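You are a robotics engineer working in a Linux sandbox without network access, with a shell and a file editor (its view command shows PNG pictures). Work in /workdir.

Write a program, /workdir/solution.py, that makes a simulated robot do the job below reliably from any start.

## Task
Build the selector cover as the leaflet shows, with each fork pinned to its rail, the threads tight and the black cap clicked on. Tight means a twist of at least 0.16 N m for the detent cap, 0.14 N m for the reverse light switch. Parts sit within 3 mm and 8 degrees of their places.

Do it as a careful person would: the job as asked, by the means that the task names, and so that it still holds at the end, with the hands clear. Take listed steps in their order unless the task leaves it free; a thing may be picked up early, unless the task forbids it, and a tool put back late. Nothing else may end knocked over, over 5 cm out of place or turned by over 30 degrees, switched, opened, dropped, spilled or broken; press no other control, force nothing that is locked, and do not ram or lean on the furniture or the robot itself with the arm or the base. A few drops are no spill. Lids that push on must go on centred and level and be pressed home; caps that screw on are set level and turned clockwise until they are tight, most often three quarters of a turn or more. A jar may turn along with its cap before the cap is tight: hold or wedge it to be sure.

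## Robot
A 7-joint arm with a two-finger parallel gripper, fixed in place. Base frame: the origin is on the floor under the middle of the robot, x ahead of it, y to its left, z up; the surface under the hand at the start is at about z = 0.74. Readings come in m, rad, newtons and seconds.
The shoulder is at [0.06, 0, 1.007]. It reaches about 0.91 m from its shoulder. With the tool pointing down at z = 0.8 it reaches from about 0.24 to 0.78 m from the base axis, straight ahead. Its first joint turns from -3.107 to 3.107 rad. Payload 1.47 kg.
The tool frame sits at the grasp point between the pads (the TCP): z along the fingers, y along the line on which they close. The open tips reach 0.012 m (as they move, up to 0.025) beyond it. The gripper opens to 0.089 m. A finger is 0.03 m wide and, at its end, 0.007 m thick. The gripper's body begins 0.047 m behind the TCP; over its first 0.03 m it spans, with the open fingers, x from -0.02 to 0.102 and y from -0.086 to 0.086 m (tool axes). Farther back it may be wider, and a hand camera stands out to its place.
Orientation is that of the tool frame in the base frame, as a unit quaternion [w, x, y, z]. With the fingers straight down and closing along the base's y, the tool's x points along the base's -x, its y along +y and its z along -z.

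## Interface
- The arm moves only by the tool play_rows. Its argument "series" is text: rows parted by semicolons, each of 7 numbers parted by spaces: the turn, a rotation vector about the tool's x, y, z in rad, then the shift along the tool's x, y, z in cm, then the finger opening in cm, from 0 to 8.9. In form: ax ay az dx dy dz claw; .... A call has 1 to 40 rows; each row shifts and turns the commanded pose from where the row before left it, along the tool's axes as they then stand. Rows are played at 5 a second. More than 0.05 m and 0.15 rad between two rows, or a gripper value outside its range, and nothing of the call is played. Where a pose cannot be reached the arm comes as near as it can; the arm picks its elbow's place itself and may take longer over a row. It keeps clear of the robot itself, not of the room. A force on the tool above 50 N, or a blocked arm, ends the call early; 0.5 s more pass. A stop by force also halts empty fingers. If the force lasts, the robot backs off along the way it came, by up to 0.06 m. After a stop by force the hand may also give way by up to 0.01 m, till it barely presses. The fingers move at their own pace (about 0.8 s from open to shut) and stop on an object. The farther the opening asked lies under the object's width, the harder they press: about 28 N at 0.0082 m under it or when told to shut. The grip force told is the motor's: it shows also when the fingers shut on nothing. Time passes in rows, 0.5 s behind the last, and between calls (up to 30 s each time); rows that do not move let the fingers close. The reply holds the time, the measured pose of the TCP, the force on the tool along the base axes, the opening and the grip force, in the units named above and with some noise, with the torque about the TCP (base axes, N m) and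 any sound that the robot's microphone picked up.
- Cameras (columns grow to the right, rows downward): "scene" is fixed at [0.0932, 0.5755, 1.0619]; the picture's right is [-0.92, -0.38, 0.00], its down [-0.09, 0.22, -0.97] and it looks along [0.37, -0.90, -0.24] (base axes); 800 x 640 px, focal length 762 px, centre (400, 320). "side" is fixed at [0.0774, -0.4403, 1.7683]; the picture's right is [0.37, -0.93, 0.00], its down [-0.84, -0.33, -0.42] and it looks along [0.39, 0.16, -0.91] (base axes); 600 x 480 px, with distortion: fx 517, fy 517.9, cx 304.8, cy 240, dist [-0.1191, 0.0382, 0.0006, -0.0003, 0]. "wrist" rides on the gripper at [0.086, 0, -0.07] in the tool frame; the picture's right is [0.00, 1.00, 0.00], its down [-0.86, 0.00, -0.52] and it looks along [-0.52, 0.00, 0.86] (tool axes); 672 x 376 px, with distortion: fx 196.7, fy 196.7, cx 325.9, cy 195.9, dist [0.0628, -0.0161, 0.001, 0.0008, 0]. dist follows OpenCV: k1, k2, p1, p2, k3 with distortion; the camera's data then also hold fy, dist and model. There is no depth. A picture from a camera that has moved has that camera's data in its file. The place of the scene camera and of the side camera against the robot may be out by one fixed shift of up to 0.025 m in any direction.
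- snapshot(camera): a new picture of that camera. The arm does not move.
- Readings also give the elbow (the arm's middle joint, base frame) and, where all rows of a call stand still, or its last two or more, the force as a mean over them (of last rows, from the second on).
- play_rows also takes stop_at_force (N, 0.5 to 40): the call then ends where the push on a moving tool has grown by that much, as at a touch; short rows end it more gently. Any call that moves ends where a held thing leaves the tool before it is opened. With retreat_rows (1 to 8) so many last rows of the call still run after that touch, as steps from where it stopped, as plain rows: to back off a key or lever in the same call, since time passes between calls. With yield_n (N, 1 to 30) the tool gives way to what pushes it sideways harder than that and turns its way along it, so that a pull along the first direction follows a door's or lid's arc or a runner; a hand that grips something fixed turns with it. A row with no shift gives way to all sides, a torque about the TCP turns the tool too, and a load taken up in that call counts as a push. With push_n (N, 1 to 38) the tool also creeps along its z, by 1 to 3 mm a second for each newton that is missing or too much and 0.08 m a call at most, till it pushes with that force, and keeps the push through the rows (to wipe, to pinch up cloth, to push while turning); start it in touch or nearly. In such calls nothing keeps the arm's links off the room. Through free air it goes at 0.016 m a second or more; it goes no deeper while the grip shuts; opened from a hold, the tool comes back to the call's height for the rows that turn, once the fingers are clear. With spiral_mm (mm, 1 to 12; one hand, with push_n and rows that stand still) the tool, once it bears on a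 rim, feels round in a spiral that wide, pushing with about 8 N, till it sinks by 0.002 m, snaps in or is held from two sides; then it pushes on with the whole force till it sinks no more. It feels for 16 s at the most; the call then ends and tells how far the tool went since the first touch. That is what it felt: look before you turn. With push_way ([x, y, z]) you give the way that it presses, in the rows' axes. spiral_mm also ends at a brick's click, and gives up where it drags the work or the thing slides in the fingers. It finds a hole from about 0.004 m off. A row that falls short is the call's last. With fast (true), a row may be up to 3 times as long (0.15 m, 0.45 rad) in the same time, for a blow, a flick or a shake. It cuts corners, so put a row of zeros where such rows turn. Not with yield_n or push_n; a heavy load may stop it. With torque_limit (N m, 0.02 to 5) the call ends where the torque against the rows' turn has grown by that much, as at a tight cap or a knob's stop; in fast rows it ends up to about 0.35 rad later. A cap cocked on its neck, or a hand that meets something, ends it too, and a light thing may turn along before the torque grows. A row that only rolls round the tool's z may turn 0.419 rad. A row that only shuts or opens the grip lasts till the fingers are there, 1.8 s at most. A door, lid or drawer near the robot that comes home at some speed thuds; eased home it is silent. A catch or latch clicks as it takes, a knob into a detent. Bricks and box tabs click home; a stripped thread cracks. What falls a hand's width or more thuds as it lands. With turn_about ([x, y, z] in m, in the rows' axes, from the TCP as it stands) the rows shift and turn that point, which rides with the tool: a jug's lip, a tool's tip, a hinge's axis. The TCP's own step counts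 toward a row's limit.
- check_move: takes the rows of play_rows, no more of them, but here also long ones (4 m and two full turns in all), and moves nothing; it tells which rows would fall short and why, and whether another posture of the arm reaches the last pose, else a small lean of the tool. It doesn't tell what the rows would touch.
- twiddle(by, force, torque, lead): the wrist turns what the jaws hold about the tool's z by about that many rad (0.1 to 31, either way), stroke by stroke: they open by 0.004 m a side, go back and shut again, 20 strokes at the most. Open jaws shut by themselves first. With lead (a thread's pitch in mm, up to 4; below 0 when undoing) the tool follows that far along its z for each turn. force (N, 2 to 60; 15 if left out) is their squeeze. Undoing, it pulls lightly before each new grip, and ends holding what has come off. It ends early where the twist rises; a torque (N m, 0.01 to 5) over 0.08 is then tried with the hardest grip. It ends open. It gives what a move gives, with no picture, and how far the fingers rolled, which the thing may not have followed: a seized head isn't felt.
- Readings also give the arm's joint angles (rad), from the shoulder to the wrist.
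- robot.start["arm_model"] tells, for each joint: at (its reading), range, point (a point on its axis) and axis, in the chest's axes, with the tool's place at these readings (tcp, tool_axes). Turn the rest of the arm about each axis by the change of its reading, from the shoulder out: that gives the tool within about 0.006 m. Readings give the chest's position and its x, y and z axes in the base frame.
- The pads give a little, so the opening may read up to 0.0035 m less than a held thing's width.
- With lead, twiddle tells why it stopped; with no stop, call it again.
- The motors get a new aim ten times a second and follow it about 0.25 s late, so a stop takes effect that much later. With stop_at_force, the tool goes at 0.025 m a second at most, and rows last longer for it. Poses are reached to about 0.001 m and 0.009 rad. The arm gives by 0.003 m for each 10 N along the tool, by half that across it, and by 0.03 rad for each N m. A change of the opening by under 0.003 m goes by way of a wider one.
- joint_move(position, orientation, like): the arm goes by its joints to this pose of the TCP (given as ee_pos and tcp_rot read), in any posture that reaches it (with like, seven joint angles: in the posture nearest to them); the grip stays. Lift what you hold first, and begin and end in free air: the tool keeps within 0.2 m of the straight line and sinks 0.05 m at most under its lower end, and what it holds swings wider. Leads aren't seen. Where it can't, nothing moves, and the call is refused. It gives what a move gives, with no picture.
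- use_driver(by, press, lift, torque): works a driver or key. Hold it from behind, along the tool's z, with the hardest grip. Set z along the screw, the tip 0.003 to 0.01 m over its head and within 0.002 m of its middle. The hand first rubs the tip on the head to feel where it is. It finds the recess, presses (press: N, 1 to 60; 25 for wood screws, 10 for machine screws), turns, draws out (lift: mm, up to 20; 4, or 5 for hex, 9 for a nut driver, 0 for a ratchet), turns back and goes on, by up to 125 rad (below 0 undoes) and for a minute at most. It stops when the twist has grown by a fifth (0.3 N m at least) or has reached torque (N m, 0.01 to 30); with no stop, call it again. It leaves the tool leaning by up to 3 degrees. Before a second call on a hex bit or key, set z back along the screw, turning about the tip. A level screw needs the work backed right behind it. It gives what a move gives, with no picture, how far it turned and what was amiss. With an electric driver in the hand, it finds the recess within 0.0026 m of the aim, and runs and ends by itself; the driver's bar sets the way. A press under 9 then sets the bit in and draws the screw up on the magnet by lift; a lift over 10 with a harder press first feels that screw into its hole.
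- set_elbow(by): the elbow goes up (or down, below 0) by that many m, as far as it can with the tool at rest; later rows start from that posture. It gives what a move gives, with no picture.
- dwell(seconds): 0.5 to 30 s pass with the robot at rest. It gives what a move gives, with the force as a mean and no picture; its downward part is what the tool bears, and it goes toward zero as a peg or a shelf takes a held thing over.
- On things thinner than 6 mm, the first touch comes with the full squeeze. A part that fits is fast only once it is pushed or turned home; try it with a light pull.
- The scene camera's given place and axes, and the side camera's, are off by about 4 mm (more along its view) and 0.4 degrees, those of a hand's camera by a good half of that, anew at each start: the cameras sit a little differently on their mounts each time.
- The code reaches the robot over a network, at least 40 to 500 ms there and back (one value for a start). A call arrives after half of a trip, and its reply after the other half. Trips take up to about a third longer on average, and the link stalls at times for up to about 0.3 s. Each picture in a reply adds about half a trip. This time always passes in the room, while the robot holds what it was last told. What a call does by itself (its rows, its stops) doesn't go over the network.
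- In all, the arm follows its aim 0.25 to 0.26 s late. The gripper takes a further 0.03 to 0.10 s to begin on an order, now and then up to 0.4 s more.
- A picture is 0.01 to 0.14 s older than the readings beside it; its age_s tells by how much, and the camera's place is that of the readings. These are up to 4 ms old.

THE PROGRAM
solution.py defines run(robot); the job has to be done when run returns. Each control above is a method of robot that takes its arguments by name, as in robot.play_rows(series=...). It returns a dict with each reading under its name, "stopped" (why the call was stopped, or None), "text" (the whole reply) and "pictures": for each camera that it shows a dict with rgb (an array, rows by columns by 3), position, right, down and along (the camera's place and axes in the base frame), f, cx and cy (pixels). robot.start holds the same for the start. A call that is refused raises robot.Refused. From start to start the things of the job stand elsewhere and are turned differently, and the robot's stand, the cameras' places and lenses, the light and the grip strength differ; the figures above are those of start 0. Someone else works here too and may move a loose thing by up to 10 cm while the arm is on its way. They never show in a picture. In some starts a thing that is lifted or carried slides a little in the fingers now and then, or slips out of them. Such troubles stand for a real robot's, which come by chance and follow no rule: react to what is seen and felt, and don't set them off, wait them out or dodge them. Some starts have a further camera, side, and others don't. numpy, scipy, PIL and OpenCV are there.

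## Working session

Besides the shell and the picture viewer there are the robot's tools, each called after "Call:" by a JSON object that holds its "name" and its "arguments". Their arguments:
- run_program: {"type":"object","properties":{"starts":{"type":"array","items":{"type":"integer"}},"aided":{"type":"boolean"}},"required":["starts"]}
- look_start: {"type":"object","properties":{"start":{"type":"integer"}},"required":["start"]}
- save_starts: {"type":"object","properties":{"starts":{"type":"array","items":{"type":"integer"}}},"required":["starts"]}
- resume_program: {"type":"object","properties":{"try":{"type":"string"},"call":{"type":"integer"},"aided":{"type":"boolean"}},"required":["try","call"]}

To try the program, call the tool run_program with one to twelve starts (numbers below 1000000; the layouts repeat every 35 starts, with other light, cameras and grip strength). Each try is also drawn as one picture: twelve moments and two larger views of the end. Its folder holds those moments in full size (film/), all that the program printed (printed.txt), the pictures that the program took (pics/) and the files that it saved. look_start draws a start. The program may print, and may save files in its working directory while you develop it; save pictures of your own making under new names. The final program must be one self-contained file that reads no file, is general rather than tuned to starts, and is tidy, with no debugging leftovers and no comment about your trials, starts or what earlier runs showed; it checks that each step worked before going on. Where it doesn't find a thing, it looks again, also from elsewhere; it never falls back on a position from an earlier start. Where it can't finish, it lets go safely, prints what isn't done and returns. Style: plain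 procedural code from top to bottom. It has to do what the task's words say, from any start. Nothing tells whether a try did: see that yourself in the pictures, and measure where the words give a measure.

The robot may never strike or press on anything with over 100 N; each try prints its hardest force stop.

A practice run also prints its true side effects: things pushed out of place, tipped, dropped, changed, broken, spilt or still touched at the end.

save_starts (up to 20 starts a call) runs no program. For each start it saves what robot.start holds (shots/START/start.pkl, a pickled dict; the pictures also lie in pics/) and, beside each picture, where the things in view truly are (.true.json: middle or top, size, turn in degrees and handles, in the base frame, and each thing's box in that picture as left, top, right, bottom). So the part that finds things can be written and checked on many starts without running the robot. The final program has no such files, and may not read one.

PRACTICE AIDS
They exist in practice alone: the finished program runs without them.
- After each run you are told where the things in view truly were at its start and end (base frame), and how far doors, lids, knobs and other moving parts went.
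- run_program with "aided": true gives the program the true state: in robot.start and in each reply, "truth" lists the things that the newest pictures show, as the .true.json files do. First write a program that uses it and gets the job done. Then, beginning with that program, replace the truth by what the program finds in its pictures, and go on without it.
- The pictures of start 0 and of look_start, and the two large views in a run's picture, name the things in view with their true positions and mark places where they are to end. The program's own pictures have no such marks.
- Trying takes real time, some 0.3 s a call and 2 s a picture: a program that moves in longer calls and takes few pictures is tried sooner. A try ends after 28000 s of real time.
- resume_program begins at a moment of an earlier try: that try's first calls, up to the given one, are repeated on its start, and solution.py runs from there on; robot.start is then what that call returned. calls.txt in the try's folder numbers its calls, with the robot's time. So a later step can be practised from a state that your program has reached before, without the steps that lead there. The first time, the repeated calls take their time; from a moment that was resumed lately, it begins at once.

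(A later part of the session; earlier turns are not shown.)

Call:
{"name": "run_program", "arguments": {"starts": [2,4,10,12,13,14,15,16,17,18,19,20]}}

```text
start 2: the program ran to its end; ended at 114 s after 68 calls; force stops 0; side effects: none; picture: runs/018_start2/film.png
truly, at the start (base frame, m): selector cover middle [0.599, 0.354, 0.771], turned -45.0 degrees; big shift fork middle [0.431, 0.344, 0.771], turned 125.0 degrees; selector rail middle [0.25, 0.556, 0.755], turned 79.0 degrees; fork pin middle [0.559, 0.135, 0.757], turned 20.0 degrees; detent plunger middle [0.344, 0.345, 0.769], turned -13.0 degrees; detent spring middle [0.316, 0.303, 0.748], turned 10.0 degrees; small shift fork middle [0.437, 0.243, 0.768], turned 75.0 degrees; selector rail middle [0.724, -0.011, 0.757], turned -119.0 degrees; fork pin middle [0.88, 0.131, 0.757], turned 13.0 degrees; detent plunger middle [0.756, 0.303, 0.759], turned -42.0 degrees; detent spring middle [0.549, 0.178, 0.748], turned 163.0 degrees; interlock plunger middle [0.264, 0.408, 0.757], turned -14.0 degrees; detent cap middle [0.443, 0.414, 0.769], turned 44.0 degrees; detent cap middle [0.803, 0.092, 0.769], turned -4.0 degrees; reverse light switch middle [0.602, 0.186, 0.76], turned 56.0 degrees; breather cap middle [0.513, 0.219, 0.747], turned -163.0 degrees
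truly, at the end (base frame, m): selector cover middle [0.599, 0.354, 0.771], turned -45.0 degrees; big shift fork middle [0.431, 0.344, 0.771], turned 125.0 degrees; selector rail middle [0.25, 0.556, 0.755], turned 79.0 degrees; fork pin middle [0.559, 0.135, 0.757], turned 20.0 degrees; detent plunger middle [0.344, 0.345, 0.769], turned -13.0 degrees; detent spring middle [0.316, 0.303, 0.748], turned 10.0 degrees; small shift fork middle [0.437, 0.243, 0.768], turned 75.0 degrees; selector rail middle [0.724, -0.011, 0.757], turned -119.0 degrees; fork pin middle [0.88, 0.131, 0.757], turned 13.0 degrees; detent plunger middle [0.756, 0.303, 0.759], turned -42.0 degrees; detent spring middle [0.549, 0.178, 0.748], turned 163.0 degrees; interlock plunger middle [0.264, 0.408, 0.757], turned -14.0 degrees; detent cap middle [0.443, 0.414, 0.769], turned 44.0 degrees; detent cap middle [0.803, 0.092, 0.769], turned -4.0 degrees; reverse light switch middle [0.602, 0.186, 0.76], turned 56.0 degrees; breather cap middle [0.513, 0.219, 0.747], turned -163.0 degrees

start 4: the program ran to its end; ended at 116 s after 68 calls; force stops 0; side effects: none; picture: runs/018_start4/film.png
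truly, at the start (base frame, m): selector cover middle [0.611, 0.355, 0.771], turned -44.0 degrees; big shift fork middle [0.366, 0.262, 0.771], turned -26.0 degrees; selector rail middle [0.334, 0.531, 0.758], turned -102.0 degrees; fork pin middle [0.523, 0.499, 0.757], turned -10.0 degrees; detent plunger middle [0.264, 0.468, 0.769], turned 28.0 degrees; detent spring middle [0.274, 0.415, 0.758], turned -124.0 degrees; small shift fork middle [0.855, 0.137, 0.778], turned 174.0 degrees; selector rail middle [0.522, 0.074, 0.748], turned 42.0 degrees; fork pin middle [0.598, 0.225, 0.757], turned -157.0 degrees; detent plunger middle [0.769, -0.029, 0.769], turned -146.0 degrees; detent spring middle [0.806, 0.009, 0.758], turned -89.0 degrees; interlock plunger middle [0.508, 0.573, 0.747], turned 2.0 degrees; detent cap middle [0.277, 0.352, 0.759], turned -91.0 degrees; detent cap middle [0.498, 0.252, 0.759], turned 11.0 degrees; reverse light switch middle [0.753, 0.117, 0.77], turned -148.0 degrees; breather cap middle [0.572, 0.089, 0.752], turned 34.0 degrees
truly, at the end (base frame, m): selector cover middle [0.611, 0.355, 0.771], turned -44.0 degrees; big shift fork middle [0.366, 0.262, 0.771], turned -26.0 degrees; selector rail middle [0.334, 0.531, 0.758], turned -102.0 degrees; fork pin middle [0.523, 0.499, 0.757], turned -10.0 degrees; detent plunger middle [0.264, 0.468, 0.769], turned 28.0 degrees; detent spring middle [0.274, 0.415, 0.758], turned -124.0 degrees; small shift fork middle [0.855, 0.137, 0.778], turned 174.0 degrees; selector rail middle [0.522, 0.074, 0.748], turned 42.0 degrees; fork pin middle [0.598, 0.225, 0.757], turned -157.0 degrees; detent plunger middle [0.769, -0.029, 0.769], turned -146.0 degrees; detent spring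 middle [0.806, 0.009, 0.758], turned -89.0 degrees; interlock plunger middle [0.508, 0.573, 0.747], turned 2.0 degrees; detent cap middle [0.277, 0.352, 0.759], turned -91.0 degrees; detent cap middle [0.498, 0.252, 0.759], turned 11.0 degrees; reverse light switch middle [0.753, 0.117, 0.77], turned -148.0 degrees; breather cap middle [0.572, 0.089, 0.752], turned 34.0 degrees

start 10: the program ran to its end; ended at 149 s after 79 calls; force stops 0; side effects: none; picture: runs/018_start10/film.png
truly, at the start (base frame, m): selector cover middle [0.392, 0.461, 0.771], turned -45.0 degrees; big shift fork middle [0.255, 0.59, 0.781], turned -60.0 degrees; selector rail middle [0.023, 0.681, 0.756], turned 134.0 degrees; fork pin middle [0.308, 0.339, 0.757], turned 143.0 degrees; detent plunger middle [0.232, 0.731, 0.759], turned -69.0 degrees; detent spring middle [0.142, 0.596, 0.758], turned -94.0 degrees; small shift fork middle [0.602, 0.159, 0.778], turned 89.0 degrees; selector rail middle [0.393, 0.174, 0.748], turned 132.0 degrees; fork pin middle [0.289, 0.418, 0.757], turned 17.0 degrees; detent plunger middle [0.342, 0.375, 0.759], turned 136.0 degrees; detent spring middle [0.643, 0.094, 0.748], turned -43.0 degrees; interlock plunger middle [0.211, 0.441, 0.747], turned 64.0 degrees; detent cap middle [0.114, 0.752, 0.769], turned -4.0 degrees; detent cap middle [0.518, 0.035, 0.754], turned 169.0 degrees; reverse light switch middle [0.4, 0.295, 0.76], turned -78.0 degrees; breather cap middle [0.578, 0.419, 0.747], turned 122.0 degrees
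truly, at the end (base frame, m): selector cover middle [0.392, 0.461, 0.771], turned -45.0 degrees; big shift fork middle [0.255, 0.59, 0.781], turned -60.0 degrees; selector rail middle [0.023, 0.681, 0.756], turned 134.0 degrees; fork pin middle [0.308, 0.339, 0.757], turned 143.0 degrees; detent plunger middle [0.232, 0.731, 0.759], turned -69.0 degrees; detent spring middle [0.142, 0.596, 0.758], turned -94.0 degrees; small shift fork middle [0.602, 0.159, 0.778], turned 89.0 degrees; selector rail middle [0.393, 0.174, 0.748], turned 132.0 degrees; fork pin middle [0.289, 0.418, 0.757], turned 17.0 degrees; detent plunger middle [0.342, 0.375, 0.759], turned 136.0 degrees; detent spring middle [0.643, 0.094, 0.748], turned -43.0 degrees; interlock plunger middle [0.211, 0.441, 0.747], turned 64.0 degrees; detent cap middle [0.114, 0.752, 0.769], turned -4.0 degrees; detent cap middle [0.518, 0.035, 0.754], turned 169.0 degrees; reverse light switch middle [0.4, 0.295, 0.76], turned -78.0 degrees; breather cap middle [0.578, 0.419, 0.747], turned 122.0 degrees

start 12: the program ran to its end; ended at 120 s after 71 calls; force stops 0; side effects: none; picture: runs/018_start12/film.png
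truly, at the start (base frame, m): selector cover middle [0.534, 0.224, 0.771], turned -139.0 degrees; big shift fork middle [0.743, 0.274, 0.771], turned 130.0 degrees; selector rail middle [0.306, 0.362, 0.754], turned -140.0 degrees; fork pin middle [0.581, 0.119, 0.757], turned 59.0 degrees; detent plunger middle [0.216, 0.475, 0.759], turned 159.0 degrees; detent spring middle [0.452, 0.439, 0.758], turned 75.0 degrees; small shift fork middle [0.552, 0.047, 0.768], turned -21.0 degrees; selector rail middle [0.673, -0.055, 0.748], turned 44.0 degrees; fork pin middle [0.726, -0.043, 0.756], turned -150.0 degrees; detent plunger middle [0.795, -0.013, 0.769], turned -15.0 degrees; detent spring middle [0.688, 0.306, 0.748], turned 139.0 degrees; interlock plunger middle [0.339, 0.247, 0.747], turned 165.0 degrees; detent cap middle [0.575, 0.491, 0.759], turned -125.0 degrees; detent cap middle [0.663, 0.349, 0.759], turned -92.0 degrees; reverse light switch middle [0.904, 0.172, 0.76], turned 148.0 degrees; breather cap middle [0.605, 0.103, 0.748], turned -112.0 degrees
truly, at the end (base frame, m): selector cover middle [0.534, 0.224, 0.771], turned -139.0 degrees; big shift fork middle [0.743, 0.274, 0.771], turned 130.0 degrees; selector rail middle [0.306, 0.362, 0.754], turned -140.0 degrees; fork pin middle [0.581, 0.119, 0.757], turned 59.0 degrees; detent plunger middle [0.216, 0.475, 0.759], turned 159.0 degrees; detent spring middle [0.452, 0.439, 0.758], turned 75.0 degrees; small shift fork middle [0.58, 0.034, 0.768], turned -8.0 degrees; selector rail middle [0.673, -0.055, 0.748], turned 44.0 degrees; fork pin middle [0.726, -0.043, 0.756], turned -150.0 degrees; detent plunger middle [0.795, -0.013, 0.769], turned -15.0 degrees; detent spring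 middle [0.688, 0.306, 0.748], turned 139.0 degrees; interlock plunger middle [0.339, 0.247, 0.747], turned 165.0 degrees; detent cap middle [0.575, 0.491, 0.759], turned -125.0 degrees; detent cap middle [0.663, 0.349, 0.759], turned -92.0 degrees; reverse light switch middle [0.904, 0.172, 0.76], turned 148.0 degrees; breather cap middle [0.605, 0.103, 0.748], turned -112.0 degrees

start 13: the program ran to its end; ended at 120 s after 79 calls; force stops 0; side effects: none; picture: runs/018_start13/film.png
truly, at the start (base frame, m): selector cover middle [0.571, 0.317, 0.771], turned -45.0 degrees; big shift fork middle [0.497, 0.419, 0.771], turned -133.0 degrees; selector rail middle [0.316, 0.245, 0.748], turned 70.0 degrees; fork pin middle [0.283, 0.434, 0.756], turned -26.0 degrees; detent plunger middle [0.473, 0.245, 0.759], turned 83.0 degrees; detent spring middle [0.407, 0.443, 0.758], turned -47.0 degrees; small shift fork middle [0.785, 0.211, 0.768], turned 32.0 degrees; selector rail middle [0.801, -0.077, 0.748], turned -121.0 degrees; fork pin middle [0.598, -0.003, 0.752], turned 131.0 degrees; detent plunger middle [0.516, 0.229, 0.759], turned 161.0 degrees; detent spring middle [0.443, 0.111, 0.748], turned 86.0 degrees; interlock plunger middle [0.381, 0.483, 0.757], turned -48.0 degrees; detent cap middle [0.361, 0.434, 0.769], turned -161.0 degrees; detent cap middle [0.696, -0.013, 0.769], turned -112.0 degrees; reverse light switch middle [0.815, 0.159, 0.752], turned 142.0 degrees; breather cap middle [0.593, 0.153, 0.747], turned 132.0 degrees
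truly, at the end (base frame, m): selector cover middle [0.571, 0.317, 0.771], turned -45.0 degrees; big shift fork middle [0.497, 0.419, 0.771], turned -133.0 degrees; selector rail middle [0.316, 0.245, 0.748], turned 70.0 degrees; fork pin middle [0.283, 0.434, 0.756], turned -26.0 degrees; detent plunger middle [0.473, 0.245, 0.759], turned 83.0 degrees; detent spring middle [0.407, 0.443, 0.758], turned -47.0 degrees; small shift fork middle [0.826, 0.241, 0.768], turned 19.0 degrees; selector rail middle [0.801, -0.077, 0.748], turned -121.0 degrees; fork pin middle [0.598, -0.003, 0.752], turned 131.0 degrees; detent plunger middle [0.516, 0.229, 0.759], turned 161.0 degrees; detent spring middle [0.443, 0.111, 0.748], turned 86.0 degrees; interlock plunger middle [0.381, 0.483, 0.757], turned -48.0 degrees; detent cap middle [0.361, 0.434, 0.769], turned -161.0 degrees; detent cap middle [0.696, -0.013, 0.769], turned -112.0 degrees; reverse light switch middle [0.815, 0.159, 0.752], turned 142.0 degrees; breather cap middle [0.593, 0.153, 0.747], turned 132.0 degrees

start 14: the program ran to its end; ended at 125 s after 78 calls; force stops 0; side effects: none; picture: runs/018_start14/film.png
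truly, at the start (base frame, m): selector cover middle [0.434, 0.439, 0.771], turned -128.0 degrees; big shift fork middle [0.174, 0.379, 0.761], turned -114.0 degrees; selector rail middle [0.103, 0.652, 0.754], turned 88.0 degrees; fork pin middle [0.22, 0.65, 0.756], turned 121.0 degrees; detent plunger middle [0.287, 0.548, 0.769], turned -31.0 degrees; detent spring middle [0.277, 0.385, 0.748], turned -149.0 degrees; small shift fork middle [0.686, 0.293, 0.768], turned -171.0 degrees; selector rail middle [0.689, -0.012, 0.748], turned 168.0 degrees; fork pin middle [0.474, 0.326, 0.757], turned -120.0 degrees; detent plunger middle [0.742, 0.07, 0.759], turned -156.0 degrees; detent spring middle [0.362, 0.144, 0.748], turned -46.0 degrees; interlock plunger middle [0.306, 0.234, 0.747], turned -99.0 degrees; detent cap middle [0.216, 0.319, 0.759], turned -89.0 degrees; detent cap middle [0.413, 0.13, 0.759], turned -26.0 degrees; reverse light switch middle [0.579, 0.008, 0.76], turned 172.0 degrees; breather cap middle [0.509, 0.263, 0.752], turned -150.0 degrees
truly, at the end (base frame, m): selector cover middle [0.434, 0.439, 0.771], turned -128.0 degrees; big shift fork middle [0.174, 0.379, 0.761], turned -114.0 degrees; selector rail middle [0.103, 0.652, 0.754], turned 88.0 degrees; fork pin middle [0.22, 0.65, 0.756], turned 121.0 degrees; detent plunger middle [0.287, 0.548, 0.769], turned -31.0 degrees; detent spring middle [0.277, 0.385, 0.748], turned -149.0 degrees; small shift fork middle [0.686, 0.293, 0.768], turned -171.0 degrees; selector rail middle [0.689, -0.012, 0.748], turned 168.0 degrees; fork pin middle [0.474, 0.326, 0.757], turned -120.0 degrees; detent plunger middle [0.742, 0.07, 0.759], turned -156.0 degrees; detent spring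 middle [0.362, 0.144, 0.748], turned -46.0 degrees; interlock plunger middle [0.306, 0.234, 0.747], turned -99.0 degrees; detent cap middle [0.216, 0.319, 0.759], turned -89.0 degrees; detent cap middle [0.413, 0.13, 0.759], turned -26.0 degrees; reverse light switch middle [0.579, 0.008, 0.76], turned 172.0 degrees; breather cap middle [0.509, 0.263, 0.752], turned -150.0 degrees

start 15: the program ran to its end; ended at 133 s after 88 calls; force stops 0; side effects: none; picture: runs/018_start15/film.png
truly, at the start (base frame, m): selector cover middle [0.28, 0.528, 0.771], turned 0.0 degrees; big shift fork middle [0.283, 0.403, 0.771], turned -160.0 degrees; selector rail middle [-0.018, 0.382, 0.761], turned 10.0 degrees; fork pin middle [0.148, 0.266, 0.757], turned -130.0 degrees; detent plunger middle [-0.17, 0.427, 0.759], turned 49.0 degrees; detent spring middle [0.033, 0.498, 0.758], turned -90.0 degrees; small shift fork middle [0.291, 0.318, 0.768], turned 116.0 degrees; selector rail middle [0.634, 0.447, 0.763], turned 3.0 degrees; fork pin middle [0.546, 0.318, 0.757], turned 16.0 degrees; detent plunger middle [0.51, 0.584, 0.746], turned 4.0 degrees; detent spring middle [0.546, 0.401, 0.758], turned 9.0 degrees; interlock plunger middle [0.125, 0.453, 0.757], turned 48.0 degrees; detent cap middle [0.106, 0.333, 0.769], turned -84.0 degrees; detent cap middle [0.541, 0.484, 0.769], turned 95.0 degrees; reverse light switch middle [0.443, 0.288, 0.752], turned 3.0 degrees; breather cap middle [0.642, 0.321, 0.752], turned 115.0 degrees
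truly, at the end (base frame, m): selector cover middle [0.28, 0.528, 0.771], turned 0.0 degrees; big shift fork middle [0.283, 0.403, 0.771], turned -160.0 degrees; selector rail middle [-0.018, 0.382, 0.761], turned 10.0 degrees; fork pin middle [0.148, 0.266, 0.757], turned -130.0 degrees; detent plunger middle [-0.17, 0.427, 0.759], turned 49.0 degrees; detent spring middle [0.033, 0.498, 0.758], turned -90.0 degrees; small shift fork middle [0.291, 0.318, 0.768], turned 116.0 degrees; selector rail middle [0.634, 0.447, 0.763], turned 3.0 degrees; fork pin middle [0.546, 0.318, 0.757], turned 16.0 degrees; detent plunger middle [0.51, 0.584, 0.746], turned 4.0 degrees; detent spring middle [0.546, 0.401, 0.758], turned 9.0 degrees; interlock plunger middle [0.125, 0.453, 0.757], turned 48.0 degrees; detent cap middle [0.106, 0.333, 0.769], turned -84.0 degrees; detent cap middle [0.541, 0.484, 0.769], turned 95.0 degrees; reverse light switch middle [0.443, 0.288, 0.752], turned 3.0 degrees; breather cap middle [0.642, 0.321, 0.752], turned 115.0 degrees

start 16: the program ran to its end; ended at 122 s after 87 calls; force stops 0; side effects: none; picture: runs/018_start16/film.png
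truly, at the start (base frame, m): selector cover middle [0.505, 0.31, 0.771], turned -47.0 degrees; big shift fork middle [0.334, 0.308, 0.761], turned 160.0 degrees; selector rail middle [0.249, 0.489, 0.758], turned -159.0 degrees; fork pin middle [0.228, 0.246, 0.757], turned 100.0 degrees; detent plunger middle [0.112, 0.54, 0.759], turned 30.0 degrees; detent spring middle [0.12, 0.362, 0.748], turned 11.0 degrees; small shift fork middle [0.404, 0.202, 0.768], turned 40.0 degrees; selector rail middle [0.729, -0.108, 0.753], turned -125.0 degrees; fork pin middle [0.73, 0.044, 0.756], turned 99.0 degrees; detent plunger middle [0.529, 0.137, 0.759], turned 74.0 degrees; detent spring middle [0.67, 0.054, 0.758], turned 179.0 degrees; interlock plunger middle [0.138, 0.412, 0.757], turned -38.0 degrees; detent cap middle [0.433, 0.477, 0.759], turned 147.0 degrees; detent cap middle [0.471, 0.131, 0.754], turned -132.0 degrees; reverse light switch middle [0.709, 0.239, 0.76], turned 92.0 degrees; breather cap middle [0.699, 0.168, 0.747], turned 137.0 degrees
truly, at the end (base frame, m): selector cover middle [0.505, 0.31, 0.771], turned -47.0 degrees; big shift fork middle [0.334, 0.308, 0.761], turned 160.0 degrees; selector rail middle [0.249, 0.489, 0.758], turned -159.0 degrees; fork pin middle [0.228, 0.246, 0.757], turned 100.0 degrees; detent plunger middle [0.112, 0.54, 0.759], turned 30.0 degrees; detent spring middle [0.12, 0.362, 0.748], turned 11.0 degrees; small shift fork middle [0.404, 0.202, 0.768], turned 40.0 degrees; selector rail middle [0.729, -0.108, 0.753], turned -125.0 degrees; fork pin middle [0.73, 0.044, 0.756], turned 99.0 degrees; detent plunger middle [0.529, 0.137, 0.759], turned 74.0 degrees; detent spring middle [0.67, 0.054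, 0.758], turned 179.0 degrees; interlock plunger middle [0.138, 0.412, 0.757], turned -38.0 degrees; detent cap middle [0.433, 0.477, 0.759], turned 147.0 degrees; detent cap middle [0.471, 0.131, 0.754], turned -132.0 degrees; reverse light switch middle [0.734, 0.185, 0.752], turned 37.0 degrees; breather cap middle [0.699, 0.168, 0.747], turned 137.0 degrees

start 17: the program ran to its end; ended at 145 s after 81 calls; force stops 0; side effects: none; picture: runs/018_start17/film.png
truly, at the start (base frame, m): selector cover middle [0.325, 0.434, 0.771], turned 63.0 degrees; big shift fork middle [0.25, 0.641, 0.781], turned 89.0 degrees; selector rail middle [0.015, 0.595, 0.757], turned -16.0 degrees; fork pin middle [0.152, 0.384, 0.757], turned -18.0 degrees; detent plunger middle [0.11, 0.491, 0.769], turned -85.0 degrees; detent spring middle [-0.023, 0.718, 0.748], turned 58.0 degrees; small shift fork middle [0.591, 0.365, 0.773], turned -83.0 degrees; selector rail middle [0.51, 0.114, 0.756], turned -17.0 degrees; fork pin middle [0.677, 0.311, 0.757], turned 78.0 degrees; detent plunger middle [0.622, 0.165, 0.769], turned 95.0 degrees; detent spring middle [0.659, 0.15, 0.748], turned 3.0 degrees; interlock plunger middle [0.136, 0.705, 0.757], turned 128.0 degrees; detent cap middle [0.226, 0.743, 0.754], turned 136.0 degrees; detent cap middle [0.563, 0.253, 0.769], turned 73.0 degrees; reverse light switch middle [0.404, 0.272, 0.77], turned 22.0 degrees; breather cap middle [0.645, 0.338, 0.747], turned 129.0 degrees
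truly, at the end (base frame, m): selector cover middle [0.325, 0.434, 0.771], turned 63.0 degrees; big shift fork middle [0.25, 0.641, 0.781], turned 89.0 degrees; selector rail middle [0.015, 0.595, 0.757], turned -16.0 degrees; fork pin middle [0.152, 0.384, 0.757], turned -18.0 degrees; detent plunger middle [0.11, 0.491, 0.769], turned -85.0 degrees; detent spring middle [-0.023, 0.718, 0.748], turned 58.0 degrees; small shift fork middle [0.591, 0.365, 0.773], turned -83.0 degrees; selector rail middle [0.51, 0.114, 0.756], turned -17.0 degrees; fork pin middle [0.677, 0.311, 0.757], turned 78.0 degrees; detent plunger middle [0.622, 0.165, 0.769], turned 95.0 degrees; detent spring middle [0.659, 0.15, 0.748], turned 3.0 degrees; interlock plunger middle [0.136, 0.705, 0.757], turned 128.0 degrees; detent cap middle [0.226, 0.743, 0.754], turned 136.0 degrees; detent cap middle [0.563, 0.253, 0.769], turned 73.0 degrees; reverse light switch middle [0.404, 0.272, 0.77], turned 22.0 degrees; breather cap middle [0.645, 0.338, 0.747], turned 129.0 degrees

start 18: the program ran to its end; ended at 130 s after 78 calls; force stops 0; side effects: none; picture: runs/018_start18/film.png
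truly, at the start (base frame, m): selector cover middle [0.567, 0.28, 0.771], turned -108.0 degrees; big shift fork middle [0.531, 0.457, 0.781], turned 16.0 degrees; selector rail middle [0.394, 0.312, 0.748], turned -27.0 degrees; fork pin middle [0.281, 0.439, 0.757], turned -91.0 degrees; detent plunger middle [0.433, 0.706, 0.759], turned -130.0 degrees; detent spring middle [0.456, 0.601, 0.758], turned -5.0 degrees; small shift fork middle [0.598, -0.02, 0.768], turned -140.0 degrees; selector rail middle [0.395, -0.099, 0.756], turned 15.0 degrees; fork pin middle [0.299, -0.006, 0.757], turned 9.0 degrees; detent plunger middle [0.313, 0.191, 0.759], turned 20.0 degrees; detent spring middle [0.31, 0.113, 0.748], turned -120.0 degrees; interlock plunger middle [0.264, 0.289, 0.747], turned -68.0 degrees; detent cap middle [0.415, 0.492, 0.769], turned 52.0 degrees; detent cap middle [0.464, -0.036, 0.769], turned 167.0 degrees; reverse light switch middle [0.276, 0.069, 0.76], turned 23.0 degrees; breather cap middle [0.42, 0.148, 0.747], turned -164.0 degrees
truly, at the end (base frame, m): selector cover middle [0.567, 0.28, 0.771], turned -108.0 degrees; big shift fork middle [0.531, 0.457, 0.781], turned 16.0 degrees; selector rail middle [0.394, 0.312, 0.748], turned -27.0 degrees; fork pin middle [0.281, 0.439, 0.757], turned -91.0 degrees; detent plunger middle [0.433, 0.706, 0.759], turned -130.0 degrees; detent spring middle [0.456, 0.601, 0.758], turned -5.0 degrees; small shift fork middle [0.598, -0.02, 0.768], turned -140.0 degrees; selector rail middle [0.395, -0.099, 0.756], turned 15.0 degrees; fork pin middle [0.299, -0.006, 0.757], turned 9.0 degrees; detent plunger middle [0.313, 0.191, 0.759], turned 20.0 degrees; detent spring middle [0.31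, 0.113, 0.748], turned -120.0 degrees; interlock plunger middle [0.264, 0.289, 0.747], turned -68.0 degrees; detent cap middle [0.415, 0.492, 0.769], turned 52.0 degrees; detent cap middle [0.464, -0.036, 0.769], turned 167.0 degrees; reverse light switch middle [0.276, 0.069, 0.76], turned 23.0 degrees; breather cap middle [0.42, 0.148, 0.747], turned -164.0 degrees

start 19: the program ran to its end; ended at 109 s after 74 calls; force stops 0; side effects: none; picture: runs/018_start19/film.png
truly, at the start (base frame, m): selector cover middle [0.605, 0.283, 0.771], turned -47.0 degrees; big shift fork middle [0.408, 0.57, 0.771], turned 121.0 degrees; selector rail middle [0.176, 0.424, 0.754], turned 31.0 degrees; fork pin middle [0.503, 0.05, 0.757], turned -149.0 degrees; detent plunger middle [0.343, 0.475, 0.769], turned -30.0 degrees; detent spring middle [0.407, 0.172, 0.745], turned -118.0 degrees; small shift fork middle [0.528, 0.169, 0.768], turned -45.0 degrees; selector rail middle [0.788, 0.195, 0.754], turned -42.0 degrees; fork pin middle [0.772, 0.058, 0.756], turned 43.0 degrees; detent plunger middle [0.72, -0.096, 0.769], turned -57.0 degrees; detent spring middle [0.778, -0.071, 0.758], turned 37.0 degrees; interlock plunger middle [0.432, 0.341, 0.757], turned -62.0 degrees; detent cap middle [0.368, 0.185, 0.754], turned -151.0 degrees; detent cap middle [0.617, -0.075, 0.759], turned 141.0 degrees; reverse light switch middle [0.439, 0.21, 0.76], turned -133.0 degrees; breather cap middle [0.513, 0.118, 0.747], turned -83.0 degrees
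truly, at the end (base frame, m): selector cover middle [0.605, 0.283, 0.771], turned -47.0 degrees; big shift fork middle [0.408, 0.57, 0.771], turned 121.0 degrees; selector rail middle [0.176, 0.424, 0.754], turned 31.0 degrees; fork pin middle [0.503, 0.05, 0.757], turned -149.0 degrees; detent plunger middle [0.343, 0.475, 0.769], turned -30.0 degrees; small shift fork middle [0.528, 0.169, 0.768], turned -45.0 degrees; selector rail middle [0.788, 0.195, 0.754], turned -42.0 degrees; fork pin middle [0.772, 0.058, 0.756], turned 43.0 degrees; detent plunger middle [0.72, -0.096, 0.769], turned -57.0 degrees; detent spring middle [0.778, -0.071, 0.758], turned 37.0 degrees; interlock plunger middle [0.432, 0.341, 0.757], turned -62.0 degrees; detent cap middle [0.368, 0.185, 0.754], turned -151.0 degrees; detent cap middle [0.617, -0.075, 0.759], turned 141.0 degrees; reverse light switch middle [0.439, 0.21, 0.76], turned -133.0 degrees; breather cap middle [0.513, 0.118, 0.747], turned -83.0 degrees; second grey parts board middle [0.735, 0.039, 0.753], turned -49.0 degrees

start 20: the program ran to its end; ended at 124 s after 78 calls; force stops 0; side effects: none; picture: runs/018_start20/film.png
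truly, at the start (base frame, m): selector cover middle [0.456, 0.439, 0.771], turned -42.0 degrees; big shift fork middle [0.247, 0.364, 0.771], turned -8.0 degrees; selector rail middle [0.033, 0.623, 0.754], turned 53.0 degrees; fork pin middle [0.161, 0.629, 0.756], turned -102.0 degrees; detent plunger middle [0.187, 0.507, 0.769], turned -132.0 degrees; detent spring middle [0.231, 0.677, 0.758], turned 119.0 degrees; small shift fork middle [0.565, 0.312, 0.778], turned -39.0 degrees; selector rail middle [0.638, 0.213, 0.758], turned -128.0 degrees; fork pin middle [0.418, 0.315, 0.757], turned 140.0 degrees; detent plunger middle [0.556, 0.026, 0.759], turned 30.0 degrees; detent spring middle [0.583, 0.077, 0.758], turned -35.0 degrees; interlock plunger middle [0.125, 0.422, 0.747], turned 68.0 degrees; detent cap middle [0.276, 0.636, 0.769], turned -78.0 degrees; detent cap middle [0.333, 0.218, 0.759], turned -151.0 degrees; reverse light switch middle [0.415, 0.231, 0.76], turned -2.0 degrees; breather cap middle [0.698, 0.02, 0.747], turned 78.0 degrees
truly, at the end (base frame, m): selector cover middle [0.456, 0.439, 0.771], turned -42.0 degrees; big shift fork middle [0.247, 0.364, 0.771], turned -8.0 degrees; selector rail middle [0.033, 0.623, 0.754], turned 53.0 degrees; fork pin middle [0.161, 0.629, 0.756], turned -102.0 degrees; detent plunger middle [0.187, 0.507, 0.769], turned -132.0 degrees; detent spring middle [0.231, 0.677, 0.758], turned 119.0 degrees; small shift fork middle [0.565, 0.312, 0.778], turned -39.0 degrees; selector rail middle [0.638, 0.213, 0.758], turned -128.0 degrees; fork pin middle [0.418, 0.315, 0.757], turned 140.0 degrees; detent plunger middle [0.556, 0.026, 0.759], turned 30.0 degrees; detent spring middle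 [0.583, 0.077, 0.758], turned -35.0 degrees; interlock plunger middle [0.125, 0.422, 0.747], turned 68.0 degrees; detent cap middle [0.276, 0.636, 0.769], turned -78.0 degrees; detent cap middle [0.333, 0.218, 0.759], turned -151.0 degrees; reverse light switch middle [0.415, 0.231, 0.76], turned -2.0 degrees; breather cap middle [0.698, 0.02, 0.747], turned 78.0 degrees
```

```bash
cd /workdir; for d in runs/018*; do echo $d $(grep -v '^ ' $d/log.txt | cut -c1-150 | head -5); done
```

```text
runs/018_start10 fixtures 63.0 10 19.506521017 [1.77 0.62 1.2 ] survey 148.5 36 20.866036343 181.492
runs/018_start12 fixtures 59.8 11 20.316025435 [1.31 1.02 0.93] survey 119.1 32 21.463432508 183.504
runs/018_start13 fixtures 58.9 11 21.078438614 [ 0.38 -1.74 -1.55] survey 119.5 36 22.419331509 195.076
runs/018_start14 fixtures 59.5 10 18.61279419 [-2.06 -0.04 -0.33] survey 124.5 35 19.979861423 185.964
runs/018_start15 STOP out of reach 23.9 [ 2.14 0.44 1.09 -0. -0.55 0. ] fixtures 58.2 10 19.466168448 [-1.17 -0.3 -1.37] STOP out of reach 72.1 [ 1.95 0.26 0.84 -0. 0. 0.01] STOP out of reach 76.8 [ 2.11 0.32 0.84 -0. -0.11 0. ] survey 132.7 35 20.809147546 183.836
runs/018_start16 fixtures 58.2 10 21.123664018 [ 0.74 -0.42 -0.72] survey 122.4 39 22.588476015 199.224
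runs/018_start17 STOP out of reach 27.0 [ 2.1 0.44 1.09 -0. -0.55 -0. ] fixtures 66.9 10 21.991854389 [-0.59 -0.08 -3.83] survey 144.8 35 23.339767365 246.248
runs/018_start18 fixtures 54.0 10 20.027687154 [0.28 1.19 2.77] survey 130.0 36 21.398844975 181.644
runs/018_start19 fixtures 51.0 10 18.656111111 [ 0.84 1.5 -2.57] survey 108.9 34 20.104300371 182.088
runs/018_start2 fixtures 58.7 10 18.940932822 [ 1.47 -1.37 -3.16] survey 113.7 31 20.203301779 178.052
runs/018_start20 fixtures 56.3 10 20.24178222 [ 1. 0.31 -4.65] survey 123.4 36 21.621930327 186.16
runs/018_start4 fixtures 59.8 10 19.610001527 [ 1.96 -0.77 1.75] survey 115.8 31 20.778135395 182.396
```

```bash
cd /workdir; wc -l src/*.py dev/*.py; cat dev/build.sh
```

```text
    84 src/a_maths.py
   117 src/b_solids.py
   117 src/c_shapes.py
   146 src/d_fitting.py
   360 src/e_finding.py
   142 src/f_arm.py
    84 src/g_moving.py
   202 src/h_looking.py
   147 src/i_planning.py
   165 src/j_handling.py
   289 src/k_building.py
    40 dev/arm0.py
    15 dev/boards.py
    33 dev/boards2.py
    33 dev/cam.py
    11 dev/chk.py
    13 dev/chk33.py
     6 dev/col.py
    37 dev/col2.py
    32 dev/env.py
    16 dev/env2.py
    19 dev/ex1.py
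    26 dev/ex2.py
    38 dev/ex3.py
    29 dev/ex4.py
    33 dev/fitcover.py
    26 dev/fitparts.py
    20 dev/leaf.py
    86 dev/lib0.py
    48 dev/lib1.py
    14 dev/m1.py
   104 dev/mech0.py
    11 dev/mkmounts.py
     9 dev/odd.py
    36 dev/parts.py
    59 dev/refine.py
    33 dev/s1.py
    11 dev/sh.py
    12 dev/t1.py
    29 dev/t2.py
    15 dev/t3.py
    12 dev/t4.py
     6 dev/v1.py
     9 dev/v2.py
    11 dev/v3.py
     6 dev/v4.py
     8 dev/vw.py
  2799 total
#!/bin/bash
# usage: build.sh [extra files]  -> solution.py
cd /workdir; cat src/*.py "$@" > solution.py; python -m py_compile solution.py && echo built $(wc -l < solution.py) lines
```

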